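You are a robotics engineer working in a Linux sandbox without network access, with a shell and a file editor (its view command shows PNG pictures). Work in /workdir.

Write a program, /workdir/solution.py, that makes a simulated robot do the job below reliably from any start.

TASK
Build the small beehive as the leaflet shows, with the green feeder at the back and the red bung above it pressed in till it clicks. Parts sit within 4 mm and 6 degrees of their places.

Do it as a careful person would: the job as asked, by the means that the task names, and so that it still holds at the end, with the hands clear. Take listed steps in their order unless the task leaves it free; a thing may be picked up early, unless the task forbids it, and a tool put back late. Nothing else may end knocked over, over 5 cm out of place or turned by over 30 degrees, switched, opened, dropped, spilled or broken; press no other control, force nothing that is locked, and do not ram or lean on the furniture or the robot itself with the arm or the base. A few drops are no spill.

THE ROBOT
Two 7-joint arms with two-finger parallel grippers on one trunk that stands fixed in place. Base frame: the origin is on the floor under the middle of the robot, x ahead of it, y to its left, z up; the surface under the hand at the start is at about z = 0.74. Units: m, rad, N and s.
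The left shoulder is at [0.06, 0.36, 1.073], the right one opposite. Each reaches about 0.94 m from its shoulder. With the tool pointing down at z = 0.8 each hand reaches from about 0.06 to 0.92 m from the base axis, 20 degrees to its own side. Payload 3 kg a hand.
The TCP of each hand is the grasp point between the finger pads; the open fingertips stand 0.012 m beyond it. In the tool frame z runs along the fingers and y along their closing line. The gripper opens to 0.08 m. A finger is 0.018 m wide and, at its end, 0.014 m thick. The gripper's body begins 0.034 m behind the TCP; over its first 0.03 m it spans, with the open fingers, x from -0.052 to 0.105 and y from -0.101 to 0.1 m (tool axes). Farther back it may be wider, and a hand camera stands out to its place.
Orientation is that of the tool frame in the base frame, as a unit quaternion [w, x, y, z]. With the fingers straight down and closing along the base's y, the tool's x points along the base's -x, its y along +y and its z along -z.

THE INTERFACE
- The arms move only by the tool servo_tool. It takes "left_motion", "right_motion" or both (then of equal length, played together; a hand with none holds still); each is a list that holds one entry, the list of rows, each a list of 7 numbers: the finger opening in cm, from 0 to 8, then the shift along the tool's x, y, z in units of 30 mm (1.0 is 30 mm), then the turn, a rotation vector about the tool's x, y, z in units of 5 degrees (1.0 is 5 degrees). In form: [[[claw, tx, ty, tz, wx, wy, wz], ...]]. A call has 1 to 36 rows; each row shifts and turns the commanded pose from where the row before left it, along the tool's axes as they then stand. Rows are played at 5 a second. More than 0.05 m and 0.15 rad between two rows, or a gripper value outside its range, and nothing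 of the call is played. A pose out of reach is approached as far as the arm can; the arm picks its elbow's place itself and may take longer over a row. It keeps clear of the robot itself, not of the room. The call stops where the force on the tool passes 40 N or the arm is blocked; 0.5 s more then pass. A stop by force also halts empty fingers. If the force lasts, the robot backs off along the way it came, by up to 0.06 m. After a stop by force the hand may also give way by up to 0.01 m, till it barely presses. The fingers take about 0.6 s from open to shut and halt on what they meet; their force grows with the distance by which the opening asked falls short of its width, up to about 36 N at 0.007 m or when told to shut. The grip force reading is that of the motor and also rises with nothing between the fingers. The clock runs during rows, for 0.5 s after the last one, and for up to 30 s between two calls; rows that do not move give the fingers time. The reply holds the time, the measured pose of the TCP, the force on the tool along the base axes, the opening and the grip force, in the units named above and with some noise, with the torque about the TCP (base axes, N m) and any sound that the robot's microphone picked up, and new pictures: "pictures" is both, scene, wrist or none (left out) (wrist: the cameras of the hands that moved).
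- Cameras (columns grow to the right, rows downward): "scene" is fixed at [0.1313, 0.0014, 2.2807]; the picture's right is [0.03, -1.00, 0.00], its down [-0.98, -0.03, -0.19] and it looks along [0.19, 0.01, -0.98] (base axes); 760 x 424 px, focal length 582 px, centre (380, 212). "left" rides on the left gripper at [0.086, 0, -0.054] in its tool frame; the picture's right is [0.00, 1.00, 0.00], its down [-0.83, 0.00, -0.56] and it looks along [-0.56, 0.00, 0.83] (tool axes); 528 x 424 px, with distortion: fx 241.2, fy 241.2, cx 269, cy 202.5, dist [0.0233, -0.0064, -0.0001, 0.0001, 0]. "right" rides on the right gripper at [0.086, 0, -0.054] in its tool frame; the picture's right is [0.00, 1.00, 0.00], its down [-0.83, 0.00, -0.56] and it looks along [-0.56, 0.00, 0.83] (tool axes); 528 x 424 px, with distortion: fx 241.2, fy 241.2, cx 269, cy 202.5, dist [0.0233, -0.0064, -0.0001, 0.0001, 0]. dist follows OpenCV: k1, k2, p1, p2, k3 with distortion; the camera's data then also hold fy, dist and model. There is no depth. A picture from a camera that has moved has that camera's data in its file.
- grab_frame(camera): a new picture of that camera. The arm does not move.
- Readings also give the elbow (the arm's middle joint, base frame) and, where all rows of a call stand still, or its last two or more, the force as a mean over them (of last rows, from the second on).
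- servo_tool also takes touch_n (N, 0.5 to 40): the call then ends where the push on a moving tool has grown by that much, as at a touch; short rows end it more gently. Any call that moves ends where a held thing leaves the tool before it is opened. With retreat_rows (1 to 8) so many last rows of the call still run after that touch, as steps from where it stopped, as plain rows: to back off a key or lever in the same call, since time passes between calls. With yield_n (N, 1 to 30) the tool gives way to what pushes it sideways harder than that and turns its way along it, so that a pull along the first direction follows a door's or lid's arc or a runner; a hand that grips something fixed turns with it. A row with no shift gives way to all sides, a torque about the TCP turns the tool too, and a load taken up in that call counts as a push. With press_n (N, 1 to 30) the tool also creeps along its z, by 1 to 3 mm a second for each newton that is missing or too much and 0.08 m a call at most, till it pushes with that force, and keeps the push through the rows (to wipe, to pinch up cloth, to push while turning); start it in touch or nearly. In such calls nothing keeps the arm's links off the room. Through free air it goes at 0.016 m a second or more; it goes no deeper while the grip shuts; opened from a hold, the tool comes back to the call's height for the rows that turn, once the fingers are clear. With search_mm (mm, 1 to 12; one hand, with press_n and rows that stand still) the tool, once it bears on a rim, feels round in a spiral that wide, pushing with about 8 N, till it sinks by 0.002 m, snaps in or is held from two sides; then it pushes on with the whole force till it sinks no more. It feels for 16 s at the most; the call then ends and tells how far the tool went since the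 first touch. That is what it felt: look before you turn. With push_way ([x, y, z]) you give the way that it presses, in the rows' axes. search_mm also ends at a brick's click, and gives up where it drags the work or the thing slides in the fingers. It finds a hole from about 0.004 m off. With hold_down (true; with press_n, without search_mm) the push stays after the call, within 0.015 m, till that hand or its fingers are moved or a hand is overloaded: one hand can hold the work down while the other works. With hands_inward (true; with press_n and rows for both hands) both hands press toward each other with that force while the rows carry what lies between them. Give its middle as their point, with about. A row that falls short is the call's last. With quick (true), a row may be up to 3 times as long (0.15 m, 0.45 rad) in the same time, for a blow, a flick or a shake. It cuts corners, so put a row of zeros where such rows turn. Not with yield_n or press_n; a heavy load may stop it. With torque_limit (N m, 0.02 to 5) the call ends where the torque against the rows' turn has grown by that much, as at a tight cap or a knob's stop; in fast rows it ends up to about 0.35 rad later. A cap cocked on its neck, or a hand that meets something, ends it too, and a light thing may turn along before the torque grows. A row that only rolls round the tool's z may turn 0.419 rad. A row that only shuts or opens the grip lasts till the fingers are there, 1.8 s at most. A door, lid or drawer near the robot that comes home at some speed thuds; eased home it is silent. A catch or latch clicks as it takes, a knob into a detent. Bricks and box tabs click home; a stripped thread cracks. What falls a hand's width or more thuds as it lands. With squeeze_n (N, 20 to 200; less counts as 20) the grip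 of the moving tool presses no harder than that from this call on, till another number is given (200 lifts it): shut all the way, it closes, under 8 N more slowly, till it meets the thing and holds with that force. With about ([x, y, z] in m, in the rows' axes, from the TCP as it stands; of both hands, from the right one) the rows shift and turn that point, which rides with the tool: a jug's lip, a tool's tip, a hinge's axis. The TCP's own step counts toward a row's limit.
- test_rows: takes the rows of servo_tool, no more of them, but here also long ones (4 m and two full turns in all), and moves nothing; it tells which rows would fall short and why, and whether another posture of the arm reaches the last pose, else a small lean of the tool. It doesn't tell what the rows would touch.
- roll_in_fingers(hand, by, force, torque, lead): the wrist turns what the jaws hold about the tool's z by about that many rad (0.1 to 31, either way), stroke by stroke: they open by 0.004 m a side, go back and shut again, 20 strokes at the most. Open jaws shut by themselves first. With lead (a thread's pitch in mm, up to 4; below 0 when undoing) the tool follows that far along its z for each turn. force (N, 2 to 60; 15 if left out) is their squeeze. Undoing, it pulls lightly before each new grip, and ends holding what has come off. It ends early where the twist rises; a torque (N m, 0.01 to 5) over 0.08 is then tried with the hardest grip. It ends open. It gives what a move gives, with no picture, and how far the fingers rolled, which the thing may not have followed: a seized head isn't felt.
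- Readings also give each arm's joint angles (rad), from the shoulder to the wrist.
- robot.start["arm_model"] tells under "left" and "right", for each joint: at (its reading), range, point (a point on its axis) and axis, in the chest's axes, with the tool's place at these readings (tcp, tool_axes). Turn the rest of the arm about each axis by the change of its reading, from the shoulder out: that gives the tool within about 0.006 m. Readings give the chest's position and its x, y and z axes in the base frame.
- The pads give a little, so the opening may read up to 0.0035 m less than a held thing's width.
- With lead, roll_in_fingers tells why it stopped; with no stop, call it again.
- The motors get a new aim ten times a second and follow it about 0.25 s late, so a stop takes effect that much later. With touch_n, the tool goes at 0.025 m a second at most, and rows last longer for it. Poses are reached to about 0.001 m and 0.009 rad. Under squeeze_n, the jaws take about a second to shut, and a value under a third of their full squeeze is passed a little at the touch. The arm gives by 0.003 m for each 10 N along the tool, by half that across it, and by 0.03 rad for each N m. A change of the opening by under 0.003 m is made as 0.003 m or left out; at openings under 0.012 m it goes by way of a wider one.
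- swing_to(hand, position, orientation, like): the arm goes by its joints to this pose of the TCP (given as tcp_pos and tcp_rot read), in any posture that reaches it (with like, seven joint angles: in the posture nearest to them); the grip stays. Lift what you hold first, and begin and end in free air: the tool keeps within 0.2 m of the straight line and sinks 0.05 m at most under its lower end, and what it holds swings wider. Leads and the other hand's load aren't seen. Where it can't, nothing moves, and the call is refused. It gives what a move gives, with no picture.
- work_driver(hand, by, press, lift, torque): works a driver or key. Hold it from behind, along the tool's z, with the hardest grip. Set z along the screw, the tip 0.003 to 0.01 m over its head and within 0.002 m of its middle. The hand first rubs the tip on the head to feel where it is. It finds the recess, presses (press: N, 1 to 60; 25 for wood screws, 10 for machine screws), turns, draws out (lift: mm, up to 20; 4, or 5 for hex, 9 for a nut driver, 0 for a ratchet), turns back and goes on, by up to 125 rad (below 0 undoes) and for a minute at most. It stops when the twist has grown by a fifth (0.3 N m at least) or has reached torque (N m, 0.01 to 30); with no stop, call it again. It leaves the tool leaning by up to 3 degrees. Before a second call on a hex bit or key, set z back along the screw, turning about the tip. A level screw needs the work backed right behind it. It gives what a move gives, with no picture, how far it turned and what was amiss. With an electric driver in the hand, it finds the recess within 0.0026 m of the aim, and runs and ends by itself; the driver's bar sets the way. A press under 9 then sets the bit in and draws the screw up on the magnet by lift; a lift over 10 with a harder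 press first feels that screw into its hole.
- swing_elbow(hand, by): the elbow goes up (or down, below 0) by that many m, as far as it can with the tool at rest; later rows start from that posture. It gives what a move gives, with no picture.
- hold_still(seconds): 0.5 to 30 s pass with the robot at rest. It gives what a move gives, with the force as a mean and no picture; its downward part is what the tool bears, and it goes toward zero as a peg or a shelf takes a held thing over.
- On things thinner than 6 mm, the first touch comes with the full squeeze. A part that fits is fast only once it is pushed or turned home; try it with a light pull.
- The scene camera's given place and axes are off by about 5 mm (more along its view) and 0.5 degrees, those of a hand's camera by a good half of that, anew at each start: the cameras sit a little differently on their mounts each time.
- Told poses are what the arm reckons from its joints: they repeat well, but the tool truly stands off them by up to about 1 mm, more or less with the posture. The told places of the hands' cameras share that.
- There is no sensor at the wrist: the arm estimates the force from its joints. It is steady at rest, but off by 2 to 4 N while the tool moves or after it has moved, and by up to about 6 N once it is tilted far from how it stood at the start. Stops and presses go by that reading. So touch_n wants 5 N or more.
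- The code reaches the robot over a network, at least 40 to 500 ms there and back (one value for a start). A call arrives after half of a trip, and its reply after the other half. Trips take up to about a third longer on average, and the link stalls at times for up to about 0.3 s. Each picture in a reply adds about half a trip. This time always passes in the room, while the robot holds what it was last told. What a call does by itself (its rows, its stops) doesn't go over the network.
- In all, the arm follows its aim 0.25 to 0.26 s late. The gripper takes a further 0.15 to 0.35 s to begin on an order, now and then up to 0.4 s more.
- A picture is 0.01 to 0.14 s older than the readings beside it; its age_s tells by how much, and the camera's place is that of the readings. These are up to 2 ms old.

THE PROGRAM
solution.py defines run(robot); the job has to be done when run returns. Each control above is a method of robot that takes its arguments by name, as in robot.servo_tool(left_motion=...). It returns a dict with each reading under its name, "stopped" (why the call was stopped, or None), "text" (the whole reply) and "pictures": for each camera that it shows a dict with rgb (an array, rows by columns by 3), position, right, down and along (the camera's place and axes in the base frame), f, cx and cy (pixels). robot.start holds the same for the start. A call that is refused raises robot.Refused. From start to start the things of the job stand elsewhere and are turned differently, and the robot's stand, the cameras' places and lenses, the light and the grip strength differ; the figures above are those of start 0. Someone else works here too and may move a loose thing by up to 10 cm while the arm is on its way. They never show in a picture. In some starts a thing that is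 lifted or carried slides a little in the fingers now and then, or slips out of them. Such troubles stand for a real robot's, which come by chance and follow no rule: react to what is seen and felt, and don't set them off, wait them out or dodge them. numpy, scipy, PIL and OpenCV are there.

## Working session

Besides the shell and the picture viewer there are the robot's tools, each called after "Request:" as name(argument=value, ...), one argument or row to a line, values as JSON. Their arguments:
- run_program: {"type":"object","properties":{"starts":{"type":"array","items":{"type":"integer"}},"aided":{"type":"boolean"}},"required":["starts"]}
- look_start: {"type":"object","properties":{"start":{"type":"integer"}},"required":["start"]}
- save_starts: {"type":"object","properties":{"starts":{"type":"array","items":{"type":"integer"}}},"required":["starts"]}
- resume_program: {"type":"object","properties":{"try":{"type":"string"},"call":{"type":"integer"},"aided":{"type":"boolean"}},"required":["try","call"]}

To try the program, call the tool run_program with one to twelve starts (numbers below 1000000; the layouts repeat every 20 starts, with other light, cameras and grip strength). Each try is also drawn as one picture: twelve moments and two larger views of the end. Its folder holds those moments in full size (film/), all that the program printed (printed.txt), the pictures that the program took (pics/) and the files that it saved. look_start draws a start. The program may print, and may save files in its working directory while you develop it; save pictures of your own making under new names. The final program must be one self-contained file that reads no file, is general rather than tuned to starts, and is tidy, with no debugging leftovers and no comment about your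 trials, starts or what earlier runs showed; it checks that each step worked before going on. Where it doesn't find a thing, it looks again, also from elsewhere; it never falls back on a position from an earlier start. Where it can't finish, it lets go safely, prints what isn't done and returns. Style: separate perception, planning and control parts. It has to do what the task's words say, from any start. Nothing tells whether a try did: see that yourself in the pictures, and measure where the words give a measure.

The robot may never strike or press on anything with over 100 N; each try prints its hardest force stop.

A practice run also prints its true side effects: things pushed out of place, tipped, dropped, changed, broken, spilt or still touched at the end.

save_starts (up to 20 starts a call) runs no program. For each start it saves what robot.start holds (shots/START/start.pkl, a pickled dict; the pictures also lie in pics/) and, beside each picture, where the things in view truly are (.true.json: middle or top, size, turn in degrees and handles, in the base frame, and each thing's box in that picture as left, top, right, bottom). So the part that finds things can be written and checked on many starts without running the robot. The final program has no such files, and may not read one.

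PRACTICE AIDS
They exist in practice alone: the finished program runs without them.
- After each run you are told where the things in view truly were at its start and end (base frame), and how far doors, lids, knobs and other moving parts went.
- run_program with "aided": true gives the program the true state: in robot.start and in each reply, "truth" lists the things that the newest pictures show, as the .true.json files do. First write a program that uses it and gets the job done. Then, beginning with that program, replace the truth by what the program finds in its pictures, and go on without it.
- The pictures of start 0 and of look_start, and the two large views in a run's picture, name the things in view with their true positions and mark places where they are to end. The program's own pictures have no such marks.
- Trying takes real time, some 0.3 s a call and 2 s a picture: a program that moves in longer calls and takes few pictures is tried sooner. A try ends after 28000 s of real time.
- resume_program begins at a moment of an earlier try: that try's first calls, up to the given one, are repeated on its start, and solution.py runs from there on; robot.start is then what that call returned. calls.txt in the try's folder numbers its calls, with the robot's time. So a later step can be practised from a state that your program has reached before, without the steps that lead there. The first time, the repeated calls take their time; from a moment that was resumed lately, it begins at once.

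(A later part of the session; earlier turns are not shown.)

Request:
resume_program(
  try="runs/020_start13",
  call=130,
  aided=true,
)

```text
start 13: the program ran to its end; ended at 613 s after 89 calls; force stops 0; side effects: none; picture: runs/025_start13/film.png
truly, at the start (base frame, m): hive floor middle [0.644, 0.206, 0.767], turned -90.0 degrees; entrance block middle [0.447, 0.565, 0.748], turned -5.0 degrees; hive body middle [0.723, 0.468, 0.796], turned -150.0 degrees; comb frame middle [0.493, 0.492, 0.793], turned -15.0 degrees; comb frame middle [0.484, 0.459, 0.793], turned -15.0 degrees; comb frame middle [0.465, 0.394, 0.793], turned -15.0 degrees; comb frame middle [0.456, 0.361, 0.793], turned -15.0 degrees; frame feeder middle [0.475, 0.426, 0.793], turned -15.0 degrees; crown board middle [0.465, 0.008, 0.751], turned 8.0 degrees; queen cage middle [0.66, -0.207, 0.767], turned 39.0 degrees; hive roof middle [0.667, -0.02, 0.782], turned 3.0 degrees; feed bung middle [0.437, -0.173, 0.75], turned -104.0 degrees; frame stand middle [0.475, 0.426, 0.789], turned -15.0 degrees; cage block middle [0.52, -0.175, 0.755], turned -90.0 degrees; leaflet middle [0.925, -0.141, 0.873], turned -92.0 degrees
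truly, at the end (base frame, m): hive floor middle [0.644, 0.206, 0.767], turned -90.0 degrees; entrance block middle [0.568, 0.206, 0.776], turned -90.0 degrees; hive body middle [0.661, 0.205, 0.84], turned -90.0 degrees; comb frame middle [0.492, 0.492, 0.793], turned -15.0 degrees; comb frame middle [0.483, 0.459, 0.793], turned -15.0 degrees; comb frame middle [0.465, 0.393, 0.793], turned -15.0 degrees; comb frame middle [0.456, 0.361, 0.793], turned -15.0 degrees; frame feeder middle [0.807, 0.535, 0.747], turned 152.0 degrees; crown board middle [0.465, 0.008, 0.751], turned 8.0 degrees; queen cage middle [0.66, -0.207, 0.767], turned 39.0 degrees; hive roof middle [0.667, -0.02, 0.782], turned 3.0 degrees; feed bung middle [0.437, -0.173, 0.75], turned -104.0 degrees; frame stand middle [0.474, 0.426, 0.789], turned -15.0 degrees
Trouble: there is no room to take the feeder.
Trouble: there is no room to take the feeder.
Trouble: there is no room to take the feeder.
Trouble: there is no room to take the feeder.
Trouble: there is no room to take the feeder.
Trouble: there is no room to take the feeder.
Trouble: there is no room to take the feeder.
Trouble: there is no room to take the feeder.
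Stopped gave up on the feeder
```

```bash
cd /workdir; ls; ls dev dev/src; wc -l dev/src/*; cat dev/build.sh; cat dev/sol_harness.py; cat dev/plan; cat dev/faults.py
```

```text
__pycache__
dev
pics
runs
shots
solution.py
start0
v
dev:
X.pkl
__pycache__
build.sh
col.pkl
colstat.py
ctl0.py
dims.py
dump.py
exp0.py
fallen.py
faults.py
geo.py
grade.py
harness.py
layouts.py
lib0.py
load.py
margins.py
mkstate.py
models.py
mont.py
ov.py
plan
refit.py
resid.py
resume.py
resume_bung.py
resume_part.py
seq.py
sheet.py
slips.py
slips2.py
sol_harness.py
src
src_015
src_018
src_020
t_all.py
t_bung.py
t_cage.py
t_col.py
t_dbg.py
t_ent.py
t_gaps.py
t_held.py
t_hole.py
t_inhand.py
t_moved.py
t_nom.py
t_out.py
t_own.py
t_pad.py
t_plan.py
t_random.py
t_survey.py
t_table.py
t_tip.py
t_view.py
truth.py
variant
zoom.py

dev/src:
a_geometry.py
b_shapes.py
c_perception.py
d_planning.py
e_control.py
f_job.py
  216 dev/src/a_geometry.py
  121 dev/src/b_shapes.py
  687 dev/src/c_perception.py
  403 dev/src/d_planning.py
  132 dev/src/e_control.py
  456 dev/src/f_job.py
 2015 total
#!/bin/bash
# concatenates the sources into the self-contained solution.py
cat /workdir/dev/src/*.py | grep -v 'NOTE(' > /workdir/solution.py
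python -m py_compile /workdir/solution.py && wc -l /workdir/solution.py && awk 'length>100' /workdir/solution.py | wc -l
exec(compile(open('/workdir/dev/harness.py').read(),'/workdir/dev/harness.py','exec'))
020_start13 130 1
# practice only: opens the fingers in mid-carry, to practise finding and picking up dropped parts
DROPS=[] and [[0,3,8],[1,4,9],[2,7,10],[5,6,0],[3,8,9],[2,4,1]]   # indices into Builder.parts
def fault(proxy,k):
    b=B[0]
    if not DROPS or not b: return None
    if not FAULT:
        seed=int(abs(sum(proxy.start['left_tcp_pos'])+3*sum(proxy.start['right_tcp_pos']))*1e4)+SEED
        FAULT['rng']=np.random.default_rng(seed); FAULT['todo']=[b.parts[i] for i in DROPS[FAULT['rng'].integers(len(DROPS))]]
        NOTE('FAULTS',[p.name for p in FAULT['todo']])
    side='left' if 'left_motion' in k else 'right'; arm=b.arms[side]; rows=k[side+'_motion'][0]
    if arm.held not in FAULT['todo'] or 'touch_n' in k: return None
    if norm(np.sum(rows,axis=0)[1:3])*30<80 or len(rows)<4: return None
    FAULT['todo'].remove(arm.held); at=int(FAULT['rng'].integers(0,len(rows)-1))
    new=[list(r) for r in rows[:at+2]]+[[0.]*7 for _ in range(2)]
    for r in new[at:]: r[0]=(arm.grip.width+14)/10
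    new+=[[0.]*7 for _ in range(5)]
    r=dict(proxy.r.servo_tool(**{side+'_motion':[new[:36]]},pictures='none')); r['stopped']='INJECTED drop at row %d of %d'%(at,len(rows))
    return r
SEED=0
```

```bash
cd /workdir/dev/src; cat a_geometry.py b_shapes.py
```

```text
"""Builds the small beehive of the leaflet with two arms and their hand cameras.

Lengths are in mm and angles in degrees. A pose is a 4 x 4 matrix, in the base frame unless
its name says otherwise. The file runs from the bottom layer up: geometry, the shapes of the
parts, perception, planning, control, and last the job itself.
"""
import re
from collections import namedtuple
from contextlib import contextmanager, suppress
from functools import cached_property, lru_cache
from itertools import islice, product
from operator import attrgetter

import cv2
import numpy as np
from numpy.linalg import inv, norm
from scipy.ndimage import binary_opening, distance_transform_edt, gaussian_filter, label
from scipy.spatial import KDTree
from scipy.spatial.transform import Rotation


# ==========================================================================================
# Geometry
# ==========================================================================================

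def shift(x=0.0, y=0.0, z=0.0):
    pose = np.eye(4)
    pose[:3, 3] = x, y, z
    return pose


def turn(x=0.0, y=0.0, z=0.0):
    """The pose that turns by this rotation vector."""
    pose = np.eye(4)
    pose[:3, :3] = cv2.Rodrigues(np.radians([x, y, z]))[0]
    return pose


def motion(six):
    """The pose with this shift and rotation vector."""
    return shift(*six[:3]) @ turn(*six[3:])


def offset(first, second):
    """Shift and rotation vector from one pose to another, in the axes of the first."""
    step = inv(first) @ second
    return np.r_[step[:3, 3], Rotation.from_matrix(step[:3, :3]).as_rotvec(degrees=True)]


def apply(pose, points):
    return points @ pose[:3, :3].T + pose[:3, 3]


def raised(pose, height):
    return shift(z=height) @ pose


def wrap(angle):
    return (angle + 180.0) % 360.0 - 180.0


def bearing(vector):
    return np.degrees(np.arctan2(vector[1], vector[0]))


def slant(pose):
    """The angle between the pose's z axis and straight up."""
    return np.degrees(np.arccos(np.clip(pose[2, 2], -1.0, 1.0)))


class Solid:
    """A convex body of one material between two polygons with equally many corners."""

    def __init__(self, first, second, material):
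        self.material = material
        self.corners = np.vstack([first, second]).astype(float)
        count = len(first)
        ring = np.arange(count)
        following = np.roll(ring, -1)
        faces = [ring, ring + count, *np.c_[ring, following, following + count, ring + count]]
        self.faces = [self.corners[face] for face in faces]
        self.planes = np.array([self._plane(face) for face in self.faces])
        ends = np.r_[ring, ring + count, ring], np.r_[following, following + count, ring + count]
        self.edges = np.stack([self.corners[ends[0]], self.corners[ends[1]]], axis=1)

    def _plane(self, polygon):
        middle = polygon.mean(axis=0)
        normal = np.cross(polygon - middle, np.roll(polygon, -1, axis=0) - middle).sum(axis=0)
        normal *= np.sign(normal @ (middle - self.corners.mean(axis=0))) / norm(normal)
        return np.r_[normal, normal @ middle]

    def contains(self, points):
        return np.all(points @ self.planes[:, :3].T < self.planes[:, 3], axis=1)

    def meet(self, origin, rays):
        """How far along each ray it enters the solid (inf if never), and through which face."""
        rate = self.planes[:, :3] @ rays.T
        rate[rate == 0] = 1e-12
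        reach = (self.planes[:, 3] - self.planes[:, :3] @ origin)[:, None] / rate
        entries = np.where(rate < 0, reach, -np.inf)
        entry, leave = entries.max(axis=0), np.where(rate > 0, reach, np.inf).min(axis=0)
        return np.where((0 < entry) & (entry < leave), entry, np.inf), entries.argmax(axis=0)


def prism(polygon, axis, low, high, material):
    """A polygon drawn out along one axis (0, 1 or 2)."""
    return Solid(*(np.insert(np.array(polygon, float), axis, at, axis=1) for at in (low, high)),
                 material)


def box(x0, x1, y0, y1, z0, z1, material):
    return prism([(x0, y0), (x1, y0), (x1, y1), (x0, y1)], 2, z0, z1, material)


def cone(lower_radius, upper_radius, z0, z1, material, x=0.0, y=0.0):
    angles = np.linspace(0, 2 * np.pi, 28, endpoint=False)
    rims = ([(x + radius * np.cos(a), y + radius * np.sin(a), z) for a in angles]
            for radius, z in ((lower_radius, z0), (upper_radius, z1)))
    return Solid(*rims, material)


class Shape:
    """A rigid thing as convex solids. Turned by `period` about its z, it is the same again."""

    def __init__(self, solids, period=180):
        self.solids, self.period = solids, period
        self.corners = np.vstack([solid.corners for solid in solids])
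        self.low, self.high = self.corners.min(axis=0), self.corners.max(axis=0)
        self.middle = (self.low + self.high) / 2
        self.radius = norm(self.corners - self.middle, axis=1).max()

    @cached_property
    def edge_points(self):
        """Points about 1.5 mm apart on all edges, and the direction of the edge at each."""
        points, ways = [], []
        for start, end in np.vstack([solid.edges for solid in self.solids]):
            length = norm(end - start)
            count = max(1, int(length / 1.5))
            points.append(start + np.outer((np.arange(count) + 0.5) / count, end - start))
            ways.append(np.tile((end - start) / length, (count, 1)))
        return np.vstack(points), np.vstack(ways)

    @cached_property
    def skin(self):
        """Points strewn evenly over the outer faces, with their normals and materials."""
        chance, share = np.random.default_rng(0), min(6, self.radius / 10) ** 2
        found = []
        for solid in self.solids:
            for face, plane in zip(solid.faces, solid.planes):
                for second, third in zip(face[1:], face[2:]):
                    area = norm(np.cross(second - face[0], third - face[0])) / 2
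                    mixes = chance.dirichlet((1, 1, 1), int(area / share + chance.random()))
                    found += [(point, plane[:3], solid.material)
                              for point in mixes @ [face[0], second, third]]
        points, normals, materials = map(np.array, zip(*found))
        covered = np.any([solid.contains(points + normals / 100) for solid in self.solids], axis=0)
        order = chance.permutation(np.flatnonzero(~covered))
        return points[order], normals[order], materials[order]

    @cached_property
    def cloud(self):
        """Points on the edges and faces, for keeping the hand clear of them."""
        points, normals, _ = self.skin
        return np.vstack([self.edge_points[0][::2], points[normals[:, 2] > -0.5]])

    def symmetries(self):
        return [turn(z=angle) for angle in range(0, 360, self.period or 15)]


class Thing:
    """A shape, where it is believed to be, and the thing that it sits in (if any)."""

    def __init__(self, name, shape, pose=None, carrier=None):
        self.name, self.shape, self.pose, self.carrier = name, shape, pose, carrier

    @property
    def middle(self):
        return apply(self.pose, self.shape.middle)

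    @property
    def heights(self):
        return apply(self.pose, self.shape.corners)[:, 2]


def cast(things, origin, rays):
    """Depth, material and upward part of the surface normal where rays first meet a thing."""
    depth, upward = np.full(len(rays), np.inf), np.ones(len(rays))
    material = np.full(len(rays), "table", dtype=object)
    units = rays / norm(rays, axis=1, keepdims=True)
    for thing in things:
        near = np.flatnonzero(
            norm(np.cross(units, thing.middle - origin), axis=1) < thing.shape.radius)
        if not near.size:
            continue
        own_origin, own_rays = apply(inv(thing.pose), origin), rays[near] @ thing.pose[:3, :3]
        for solid in thing.shape.solids:
            distance, face = solid.meet(own_origin, own_rays)
            first = distance < depth[near] - 1e-6
            hit = near[first]
            depth[hit], material[hit] = distance[first], solid.material
            upward[hit] = solid.planes[face[first], :3] @ thing.pose[2, :3]
    return depth, material, upward


def from_above(things, xs, ys):
    """Height (-inf where there is nothing) and material of the things at these places."""
    far = 1e6
    rays = np.c_[xs - xs.mean(), ys - ys.mean(), np.full(len(xs), -far)] / far
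    depth, material, _ = cast(things, np.array([xs.mean(), ys.mean(), far]), rays)
    return far - depth, material


def distance_to_segment(point, start, end):
    """As seen from above."""
    way, to_point = (end - start)[:2], (point - start)[:2]
    return norm(to_point - way * np.clip(to_point @ way / max(way @ way, 1e-9), 0, 1))


# ==========================================================================================
# The parts and the hand. Each part stands on z = 0 of its own frame; +y is the hive's back.
# ==========================================================================================

SIDES = (-1, 1)
SLOT_PITCH = 34.0


def floor_shape():
    solids = [box(-80, 80, -144.6, 109.7, 14, 28, "brown"),
              box(-57.5, 57.5, 87, 101, 28, 44, "brown")]
    for s in SIDES:
        solids += [box(s * 50, s * 76, -143.6, 108.7, 0, 14, "brown"),
                   box(s * 57.5, s * 71.5, -85.8, 101, 28, 44, "brown"),
                   box(s * 65.5, s * 71.5, -101, -85.8, 28, 42.3, "brown")]
    for s, e in product(SIDES, SIDES):
        guide = np.array([(0, 28), (7.7, 28), (7.7, 55), (3, 55), (0, 52)])
        solids += [prism((guide + (72.5, 0)) * (s, 1), 1, e * 75.2, e * 110, "brown"),
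                   prism((guide + (102, 0)) * (e, 1), 0, s * 52, s * 72.7, "brown")]
    return Shape(solids, period=360)


def entrance_shape():
    return Shape([box(-64.5, 64.5, -7, 7, 8.3, 15.4, "red"),
                  *(box(s * 14.3, s * 64.5, -7, 7, 0, 8.3, "red") for s in SIDES)])


def rack_solids(bottom, top):
    """Two notched walls on which five frames hang."""
    solids = []
    for s in SIDES:
        solids.append(box(s * 57.5, s * 65.5, -87, 87, 0, bottom, "pine"))
        for middle in np.arange(-2.5, 3) * SLOT_PITCH:
            tooth = np.array([(-9, bottom), (-9, top - 2), (-7, top),
                              (7, top), (9, top - 2), (9, bottom)]) + (middle, 0)
            solids.append(prism(tooth, 0, s * 57.5, s * 65.5, "pine"))
    return solids


def body_shape():
    solids = rack_solids(93.3, 105.3)
    wall = np.array([(0, 0), (6, 0), (6, 113.3), (1.4, 113.3), (0, 111.8)])
    for s in SIDES:
        solids += [prism((wall + (65.5, 0)) * (s, 1), 1, -101, 101, "blue"),
                   prism((wall + (95, 0)) * (s, 1), 0, -71.5, 71.5, "blue"),
                   box(-65.5, 65.5, s * 87, s * 95, 0, 105.3, "pine")]
    return Shape(solids)


def stand_shape():
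    solids = [box(-71.5, 71.5, -87, 87, 0, 5, "pine")]
    for s in SIDES:
        solids += [box(s * 57.4, s * 65.5, -87, 87, 5, 86, "pine"),
                   box(s * 65.5, s * 71.5, -87, 87, 5, 98, "pine")]
        for middle in np.arange(-2.5, 3) * SLOT_PITCH:
            y0, y1 = np.clip([middle - 8.6, middle + 8.6], -87, 87)
            solids.append(box(s * 57.4, s * 65.5, y0, y1, 86, 98, "pine"))
    return Shape(solids)


def comb_shape():
    return Shape([box(-64.5, 64.5, -7.5, 7.5, 76, 86, "pine"),
                  box(-46.5, 46.5, -6, 6, 0, 6, "pine"),
                  box(-46.5, 46.5, -3, 3, 6, 76, "wax"),
                  *(box(s * 46.5, s * 52.5, -6, 6, 0, 76, "pine") for s in SIDES)])


def feeder_shape():
    return Shape([box(-64.5, 64.5, -7.5, 7.5, 76, 86, "green"),
                  box(-52.5, 52.5, -7.5, 7.5, 0, 76, "green"),
                  box(-49.3, 49.3, -4.4, 4.4, 84, 86.02, "trough")])


FEED_HOLE, CAGE_HOLE = (30.0, 68.2), (-36.0, -17.1)


def board_shape():
    return Shape([box(-64.7, 64.7, -94.3, 94.3, 0, 5.6, "pine"),
                  box(-6.6, 6.6, -24.6, 24.6, 5.6, 22.4, "brown"),
                  cone(10.3, 10.3, 4, 5.62, "hole", *FEED_HOLE),
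                  cone(7.5, 7.5, 4, 5.62, "hole", *CAGE_HOLE)], period=360)


def cage_shape():
    return Shape([cone(4, 6.6, 0, 3, "yellow"), cone(6.6, 6.6, 3, 40.8, "yellow"),
                  cone(11.6, 11.6, 40.8, 55.6, "yellow")], period=0)


def bung_shape():
    return Shape([cone(9.8, 9.8, 0, 6, "cork"), cone(14, 14, 6, 18.4, "crimson"),
                  cone(14, 12, 18.4, 20.2, "crimson")], period=0)


def roof_shape():
    return Shape([box(-7.7, 7.7, -115.5, 115.5, 62, 81.8, "slate"),
                  prism([(-80, 0), (80, 0), (80, 36), (0, 61.6), (-80, 36)], 1, -110, 110, "white"),
                  *(prism([(0, 67.6), (s * 87, 39.5), (s * 87, 33.8), (0, 61.9)],
                          1, -116.3, 116.3, "slate") for s in SIDES)])


def block_shape():
    return Shape([box(-25, 25, -25, 25, 0, 30, "pine"), cone(8, 8, 28, 30.02, "dark")], period=90)


def hand_boxes(opening):
    """Fingers, casing, camera and wrist as rows (x0, x1, y0, y1, z0, z1) in the tool frame."""
    boxes = [(-25, 25, -101, 101, -100, -34), (-52, -20, -17, 17, -100, -38),
             (20, 108, -16, 16, -100, -50), (-50, 50, -50, 50, -300, -100)]
    for s, (thickness, tip) in product(SIDES, ((14.5, 12), (18.5, -3), (22.5, -9), (27, -15))):
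        faces = sorted([s * opening / 2, s * (opening / 2 + thickness)])
        boxes.append((-9, 9, *faces, -34, tip))
    return np.array(boxes, float)


@lru_cache(maxsize=None)
def hand_shape(opening):
    """The hand with a margin round it, for leaving out what it hides in a picture."""
    grown = hand_boxes(opening) + np.tile([-2.5, 2.5], 3)
    return Shape([box(*limits, "robot") for limits in grown])
```

```bash
cd /workdir/dev/src; cat d_planning.py
```

```text
# ==========================================================================================
# Planning
# ==========================================================================================

DOWN = turn(y=180)
LEAFLET_HEIGHT = 270.0


def tool_pose(position, heading, pitch=0.0):
    """Fingers down, the camera behind them as seen along the heading; pitch lifts them ahead."""
    return shift(*position) @ turn(z=heading) @ turn(y=-pitch) @ DOWN


def viewpoint(target, distance, heading, pitch):
    """The tool pose at which the hand's camera looks at the target from that far."""
    return tool_pose(target, heading, pitch) @ shift(-86 + 0.56 * distance, 0, 54 - 0.83 * distance)


class Reach:
    """What one arm can reach with its elbow up."""

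    def __init__(self, side, start):
        self.sign = 1 if side == "left" else -1
        self.shoulder = 1000 * np.add(start["chest position"], start["arm_model"][side]["point"][0])

    def _split(self, pose):
        """Position, lean from straight down and heading, counted as the last joint gets there."""
        axis = np.cross([0, 0, -1], pose[:3, 2])
        lean = axis / max(norm(axis), 1e-9) * (180 - slant(pose))
        heading = bearing((turn(*-lean) @ pose)[:3, 1]) - 90
        neutral = self._neutral_heading(pose)
        return np.r_[pose[:3, 3], lean, neutral + wrap(heading - neutral)]

    def _neutral_heading(self, pose):
        return bearing(self._flange(pose) - self.shoulder) - 45 * self.sign

    @staticmethod
    def _flange(pose):
        return pose[:3, 3] - 210 * pose[:3, 2]

    def line(self, start, goal, stride):
        """Poses along the straight way, turning the way round that the last joint allows."""
        first, step = self._split(start), self._split(goal) - self._split(start)
        count = 1 + int(max(norm(step[:3]) / stride, (norm(step[3:6]) + abs(step[6])) / 7.5))
        return [motion(at[:6]) @ turn(z=at[6]) @ DOWN
                for at in first + np.outer(np.arange(1, count + 1) / count, step)]

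    def strain(self, pose):
        """0 for a comfortable pose, more near the limits of the elbow or last joint, inf beyond."""
        outward = self._flange(pose) - self.shoulder
        across = outward - pose[:3, 2] * (outward @ pose[:3, 2])
        stretch = norm(outward - 88 * across / norm(across))
        twist = abs(self._split(pose)[6] - self._neutral_heading(pose))
        return (squeeze(stretch - 228, 30) + squeeze(704 - stretch, 30) + squeeze(150 - twist, 30)
                + twist / 500 + max(0, -self.sign * pose[1, 3]) / 200)

    def column_strain(self, pose, height):
        """The worst strain on the way straight up from the pose."""
        return max(self.strain(raised(pose, rise)) for rise in np.linspace(0, height, 4))


def squeeze(room, comfortable):
    """The cost of having less room than is comfortable."""
    return np.inf if room < 0 else 2 * max(0.0, 1 - room / comfortable)


class Grip:
    """A tool pose in a part's frame, with the fingers' reading on the part and opening round it."""

    def __init__(self, cost, pose, width, opening):
        self.cost, self.pose, self.width, self.opening = cost, pose, width, opening


def top_grips(width, opening, spots, headings, pitches=(0, 12, -12, 24, -24)):
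    """Grips from above at spots (x, y, height of the fingertips, cost)."""
    def pose(x, y, tips, heading, pitch):
        angle = np.radians(pitch)
        return tool_pose((x, y, tips + 12 * np.cos(angle) + 9 * abs(np.sin(angle))), heading, pitch)

    return [Grip(cost, pose(x, y, tips, heading, pitch), width, opening)
            for (x, y, tips, cost), heading, pitch in product(spots, headings, pitches)]


def pinches(width, points, frames):
    """Grips from all round at the points, closing along the y axis of one of the frames."""
    return [Grip(back / 8, shift(*point) @ frame @ turn(y=angle) @ turn(z=flip) @ shift(z=-back),
                 width, width + 14) for point, frame, angle, flip, back
            in product(points, frames, range(0, 360, 15), (0, 180), (0, 4, 6.5, 8.5))]


# How a part is handled: its grips when upright and when it has fallen over, how far above its seat
# it can first touch the hive and where the fit gets snug, how far it may slide home once let go,
# and whether it hides the hive from the hand's camera.
Handling = namedtuple("Handling", "grips pinches entry snug fall hides",
                      defaults=((), 0, 0, 0, False))

ALONG_X, ALONG_Y, ALL_ROUND = (0, 180), (90, -90), range(0, 360, 15)
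ACROSS_Y, ACROSS_Z = [np.eye(4)], [turn(x=90)]
ACROSS_ANY = [turn(z=angle) for angle in range(0, 180, 15)]

ENTRANCE = Handling(
    top_grips(13.2, 26, [(x, 0, 2.5, abs(x) / 30) for x in (0, 13, -13, 26, -26, 38, -38, 57, -57)],
              ALONG_X, (0, 12, -12, 24, -24, -36, -45)),
    pinches(13.2, [(x, 0, 7.7) for x in (30, -30, 52, -52)], ACROSS_Y)
    + pinches(14.6, [(x, 0, 7.7) for x in (30, -30, 52, -52)], ACROSS_Z), entry=27, snug=27)
BODY = Handling(
    top_grips(13.5, 34, [(s * 64.5, 0, z, (z - 83) / 20) for s in SIDES for z in (83, 90)], ALONG_Y)
    + top_grips(13.5, 34, [(0, s * 94, z, (z - 70) / 20) for s in SIDES for z in (83, 90)], ALONG_X),
    entry=11, snug=11, hides=True)
FRAME = Handling(
    top_grips(14, 20, [(x, 0, 73, abs(x) / 30) for x in (0, 25, -25)]
              + [(x, 0, 81, 3) for x in (0, 40, -40)], ALONG_X),
    pinches(9.5, [(s * 63.5, 0, 81) for s in SIDES], ACROSS_Z)
    + pinches(13, [(-46, 0, 40), (46, 0, 40), (-46, 0, 6), (46, 0, 6), (0, 0, 6), (-56, 0, 80),
                   (56, 0, 80)], ACROSS_Y), entry=96, snug=24, fall=20)
BOARD = Handling(top_grips(13.5, 32, [(0, 0, 7.5, 0)], ALONG_Y), entry=8, snug=8, hides=True)
CAGE = Handling(top_grips(22.5, 40, [(0, 0, 43, 0)], ALL_ROUND),
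                pinches(12.5, [(0, 0, 22)], ACROSS_ANY), entry=41, snug=41)
BUNG = Handling(top_grips(26.5, 42, [(0, 0, 8.5, 0)], ALL_ROUND),
                pinches(26.5, [(0, 0, 16)], ACROSS_ANY), entry=6, snug=6)
ROOF = Handling(top_grips(15.8, 34, [(0, 0, 69, 0)], ALONG_Y), entry=15, snug=15, hides=True)
STAND = Handling(top_grips(13.5, 32, [(s * 64.5, y, 72, abs(y) / 40)
                                      for s in SIDES for y in (0, 87, -87)], ALONG_Y))


class Part(Thing):
    """A thing that can be handled. If it belongs in the hive, it has a seat in a receiver."""

    def __init__(self, name, shape, pose, handling, receiver=None, seat=None, carrier=None):
        super().__init__(name, shape, pose, carrier)
        self.handling, self.receiver, self.seat = handling, receiver, seat
        self.seated = False
        self.failed_grips = []
        self.rests = []

    @property
    def home(self):
        return self.receiver.pose @ self.seat

    def is_over_home(self, aside, proud):
        """Whether it is turned as at home, with its top and every corner off by less than that."""
        top = np.r_[self.shape.middle[:2], self.shape.high[2]]
        period = self.shape.period
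        twist = wrap(offset(self.home, self.pose)[5] * 360 / period) * period / 360 if period else 0
        return (norm((apply(self.pose, top) - apply(self.home, top))[:2]) < aside
                and np.max(self.heights - apply(self.home, self.shape.corners)[:, 2]) < proud
                and abs(twist) < 5 and slant(self.pose) < 20)


def cloud_of(things):
    return np.vstack([apply(thing.pose, thing.shape.cloud) for thing in things])


def fingertip_grips(part):
    """Ways to bear on the part from above, as it lies, with the fingers closed."""
    cloud, middle = cloud_of([part]), part.middle[:2]
    spots = [(*at, cloud[norm(cloud[:, :2] - at, axis=1) < 17, 2].max() + 2, norm(at - middle) / 40)
             for at in (middle, *apply(part.pose, 0.8 * part.shape.skin[0][:12]
                                       + 0.2 * part.shape.middle)[:, :2])]
    return [Grip(grip.cost, inv(part.pose) @ grip.pose, 0, 0)
            for grip in top_grips(0, 0, spots, ALL_ROUND, (0, 15, -15, 30, -30))]


def clearance(tool, opening, cloud):
    """How far the hand stays from the points; all but the fingers must keep 3 mm more."""
    x0, x1, y0, y1, _, z1 = hand_boxes(opening).T
    x, y, z = (cloud @ tool[:3, :3] - tool[:3, 3] @ tool[:3, :3]).T
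    near = (abs(x - 28) < 95) & (abs(y) < 115) & (z < np.where(abs(x) < 20, 23, -20))
    x, y, z = x[near, None], y[near, None], z[near, None]
    gaps = np.maximum(0, [np.maximum(x0 - x, x - x1), np.maximum(y0 - y, y - y1), z - z1])
    return np.min(norm(gaps, axis=0) - 3 * (z1 < -30), initial=11)


def lowest_point(tool, opening):
    boxes = hand_boxes(opening).reshape(-1, 3, 2)
    return tool[2, 3] + (boxes * tool[2, :3, None]).min(axis=2).sum(axis=1).min()


def lean_cost(tool):
    """The cost of not pointing the fingers straight down."""
    lean = 180 - slant(tool)
    return lean / 40 if lean < 50 else np.inf


Grasp = namedtuple("Grasp", "cost side grip")
# A way to seat a held part: in which of its symmetric poses, and how far short of home to let go.
Placing = namedtuple("Placing", "cost symmetry short")
# Where a held part is offered to the other hand, and how that takes it.
Handover = namedtuple("Handover", "cost pose grasp")
# A move of a part over the table, as a shift and rotation vector in its own axes.
Slide = namedtuple("Slide", "part grasp step")
Option = namedtuple("Option", "cost pose")
by_cost = attrgetter("cost")


def cheapest(options):
    return min((option for option in options if option.cost < np.inf), key=by_cost, default=None)


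def stepped(pose, distance, heading):
    """The pose moved that far over the table."""
    return shift(*distance * turn(z=heading)[:2, 0]) @ pose


class Planner:
    """Chooses arms, grips and ways from what the world model holds."""

    HANDOVER_OPENING = 18

    def __init__(self, reaches, world):
        self.reaches, self.world = reaches, world

    def _cloud_near(self, place, without):
        cloud = cloud_of([thing for thing in self.world.things if thing not in without])
        return cloud[norm(cloud[:, :2] - place[:2], axis=1) < 400]

    def holds(self, part, grips):
        """All ways to take hold of the part where it is by these grips, the easiest first."""
        own, others, found = cloud_of([part]), self._cloud_near(part.middle, [part]), []
        for grip in grips:
            tool = part.pose @ grip.pose
            cost = grip.cost + lean_cost(tool)
            if (cost == np.inf or lowest_point(tool, grip.opening) < self.world.table + 1
                    or clearance(tool, grip.opening, own) < 0.5):
                continue
            cost += squeeze(clearance(tool, grip.opening, others) - 1, 9)
            for side, reach in self.reaches.items():
                total = (cost + reach.column_strain(tool, 130)
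                         + 2 * part.failed_grips.count((side, grip)))
                if total < np.inf:
                    found.append(Grasp(total, side, grip))
        return sorted(found, key=by_cost)

    def placing(self, side, part, grip):
        """The best way to seat the part, held by that grip; None if there is none."""
        handling, found = part.handling, []
        if lean_cost(part.home @ grip.pose) == np.inf:
            return None
        cloud = self._cloud_near(part.home[:3, 3], [part])
        for symmetry in part.shape.symmetries():
            tool = part.home @ symmetry @ grip.pose
            cost = lean_cost(tool) + self.reaches[side].column_strain(tool, handling.entry + 40)
            for short in range(handling.fall + 1 if cost < np.inf else 0):
                room = clearance(raised(tool, short), grip.opening, cloud) - 1
                if room >= 0:
                    found.append(Placing(cost + squeeze(room, 9), symmetry, short))
                    break
        return cheapest(found)

    def grasp(self, part):
        """The best arm and grip for both taking the part and seating it; None if there is none."""
        def options(grips):
            for grasp in self.holds(part, grips):
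                if then := (self.placing(grasp.side, part, grasp.grip) or slant(part.pose) > 20
                            and self.handover(grasp.side, part, grasp.grip)):
                    yield grasp._replace(cost=grasp.cost + then.cost)

        return (cheapest(islice(options(part.handling.grips), 10)) or slant(part.pose) > 20
                and cheapest(islice(options(part.handling.pinches), 6)) or None)

    def handover(self, side, part, grip):
        """How the other hand can take over the part, upright, from that grip; None if it can't."""
        def hand(held):
            return apply(held.pose, hand_shape(round(held.width + self.HANDOVER_OPENING)).cloud)

        def options():
            for taking in sorted(part.handling.grips, key=lambda g: g.cost + lean_cost(g.pose)):
                if not -0.3 < grip.pose[:3, 2] @ taking.pose[:3, 2] < 0.8:
                    continue
                room = min(clearance(taking.pose, taking.width + self.HANDOVER_OPENING, giver),
                           clearance(grip.pose, grip.opening, hand(taking))) - 2
                if room >= 0 and (placing := self.placing(other, part, taking)):
                    cost, pose = self._meeting({side: grip, other: taking})
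                    yield Handover(2 + cost + taking.cost + placing.cost + squeeze(room, 6), pose,
                                   Grasp(0, other, taking))

        giver, other = hand(grip), "left" if side == "right" else "right"
        return cheapest(islice(options(), 8))

    def _meeting(self, grips):
        """(strain, pose of a part) at which the two hands, holding it so, point down and inward."""
        left, right = (grips[side].pose[:3] for side in ("left", "right"))
        leftward, up = right[:, 2] - left[:, 2], -right[:, 2] - left[:, 2]
        axes = np.array([np.cross(leftward, up), leftward, up])
        level = np.eye(4)
        level[:3, :3] = axes / norm(axes, axis=1, keepdims=True)
        centred = level @ shift(*-(left[:, 3] + right[:, 3]) / 2)
        poses = [shift(x, 0, self.world.table + 300) @ turn(z=heading) @ centred
                 for x, heading in product((480, 420, 540), (0, 20, -20, 40, -40))]
        strains = [sum(self.reaches[side].strain(pose @ grip.pose @ shift(z=-back)) / 2
                       for side, grip in grips.items() for back in (0, 110)) for pose in poses]
        return min(strains), poses[np.argmin(strains)]

    def pressing(self, part):
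        """The arm and tool pose that lay the closed fingertips on the part's top, at home.

        A tool that has to lean bears on the middle with the lower edge of its fingertips.
        """
        top = apply(part.home, np.array([0, 0, part.shape.high[2]]))
        tools = [tool_pose(top, heading, pitch) @ shift(-8 * np.sign(pitch), 0, -12)
                 for heading, pitch in product(ALL_ROUND, range(-24, 25, 4))]
        return min(product(self.reaches, tools), key=lambda choice: (
            5 * lean_cost(choice[1]) + self.reaches[choice[0]].column_strain(choice[1], 130)))

    def slides(self, part, grips, goals, leaving=()):
        """For those goals that allow it, a way to slide the part there by one of the grips.

        On its way it may touch the things that it is leaving.
        """
        def fits(pose):
            points = apply(pose, part.shape.cloud[::3])
            return (self.world.on_table(points) > 0.9
                    and obstacles.query(points, distance_upper_bound=5)[0].min() == np.inf)

        holds, group = self.holds(part, grips), self.world.group(part)
        cloud = self._cloud_near(part.middle, group)
        obstacles = KDTree(self._cloud_near(part.middle, [*group, *leaving]))
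        for goal in goals if holds else ():
            step = offset(part.pose, goal)
            way = [part.pose @ motion(step * share) for share in np.linspace(1, 0.125, 8)]
            if not all(map(fits, way)):
                continue
            for grasp in holds[:30]:
                if all(clearance(tool, grasp.grip.opening, cloud) >= 1
                       and self.reaches[grasp.side].column_strain(tool, 130) < np.inf
                       for tool in way @ grasp.grip.pose):
                    yield Slide(part, grasp, step)
                    break

    def _movable_near(self, part):
        """The loose parts round the part, from itself outward."""
        return sorted((thing for thing in self.world.things if isinstance(thing, Part)
                       and not thing.carrier and norm(thing.middle - part.middle) < 250),
                      key=lambda thing: norm(thing.middle - part.middle))

    def room_for(self, part):
        """A slide of the part, or else of a neighbour, after which it can be taken; or None."""
        for thing in self._movable_near(part) if slant(part.pose) < 20 else ():
            turns = (0, 30, -30, 60, -60) if thing is part else (0,)
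            goals = [stepped(thing.pose, distance, way) @ turn(z=by)
                     for distance, by, way in product((40, 65, 90, 120), turns, range(0, 360, 30))]
            for slide in self.slides(thing, thing.handling.grips, goals):
                with self.world.supposing(thing, thing.pose @ motion(slide.step)):
                    if any(self.placing(grasp.side, part, grasp.grip)
                           for grasp in self.holds(part, part.handling.grips)[:4]
                           if slant(grasp.grip.pose) > 160 and grasp.cost < 2.5):
                        return slide
        return None

    def way_out(self, part):
        """A drag of the part, or else a slide of a neighbour, that leaves it in more open table."""
        def crowding(thing, goal):
            with self.world.supposing(thing, goal):
                others = self._cloud_near(part.middle, [part]) if thing is part else cloud_of([thing])
                return np.sum(np.exp(-(norm((others - part.middle)[:, :2], axis=1) / 90) ** 2)) + 20

        for thing in self._movable_near(part):
            now = crowding(thing, thing.pose)
            goals = [Option(crowding(thing, goal) / now + distance / 600, goal)
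                     for distance, way in product((50, 80, 110, 150), ALL_ROUND)
                     for goal in [stepped(thing.pose, distance, way)]]
            goals = [goal.pose for goal in sorted(goals, key=by_cost) if goal.cost < 0.9]
            grips = fingertip_grips(part) if thing is part else thing.handling.grips
            if slide := next(self.slides(thing, grips, goals, leaving=[part]), None):
                return slide
        return None

    def viewpoint(self, side, target, distance, pitch, heading, other_arm):
        """A comfortable pose for looking at the target, as near to that heading as may be.

        It keeps above the leaflet, and half the distance from the other arm (shoulder, hand).
        """
        def option(by, far, lean):
            pose = viewpoint(target, far * distance, heading + by, pitch + lean)
            too_low = self.world.table + LEAFLET_HEIGHT - lowest_point(pose, 80)
            too_near = distance / 2 - distance_to_segment((pose @ shift(z=-140))[:3, 3], *other_arm)
            return Option(abs(by) / 40 + abs(far - 1) * 10 + abs(lean) / 15
                          + self.reaches[side].strain(pose)
                          + max(0, too_low) / 10 + max(0, too_near) / 10, pose)

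        choices = product(range(-180, 180, 15), (1, 0.85), (0, -15, 15))
        return min((option(*choice) for choice in choices), key=by_cost).pose


def kit(table):
    """The loose things in groups, not yet in their places, and the parts in the leaflet's order."""
    rest = shift(z=table)
    floor, stand = Thing("floor", floor_shape(), rest), Part("frame stand", stand_shape(), rest, STAND)
    entrance = Part("entrance block", entrance_shape(), rest, ENTRANCE, floor, shift(0, -94, 28))
    body = Part("body", body_shape(), rest, BODY, floor, shift(z=44))
    frames = [Part("comb frame" if source else "feeder", comb_shape() if source else feeder_shape(),
                   rest @ shift(0, source * SLOT_PITCH, 10.2), FRAME, body,
                   shift(0, slot * SLOT_PITCH, 17.3), carrier=stand)
              for source, slot in ((0, 2), (2, 1), (1, 0), (-1, -1), (-2, -2))]
    board = Part("crown board", board_shape(), rest, BOARD, body, shift(z=105.3))
    bung = Part("bung", bung_shape(), rest, BUNG, board, shift(*FEED_HOLE, -0.4))
    cage = Part("queen cage", cage_shape(), rest, CAGE, board, shift(*CAGE_HOLE, -34.9))
    roof = Part("roof", roof_shape(), rest, ROOF, body, shift(z=99))
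    groups = [[floor], [body], [stand, *frames], [roof], [board], [entrance], [cage], [bung],
              [Thing("cage block", block_shape(), rest)]]
    return groups, [entrance, body, *frames, board, bung, cage, roof]
```

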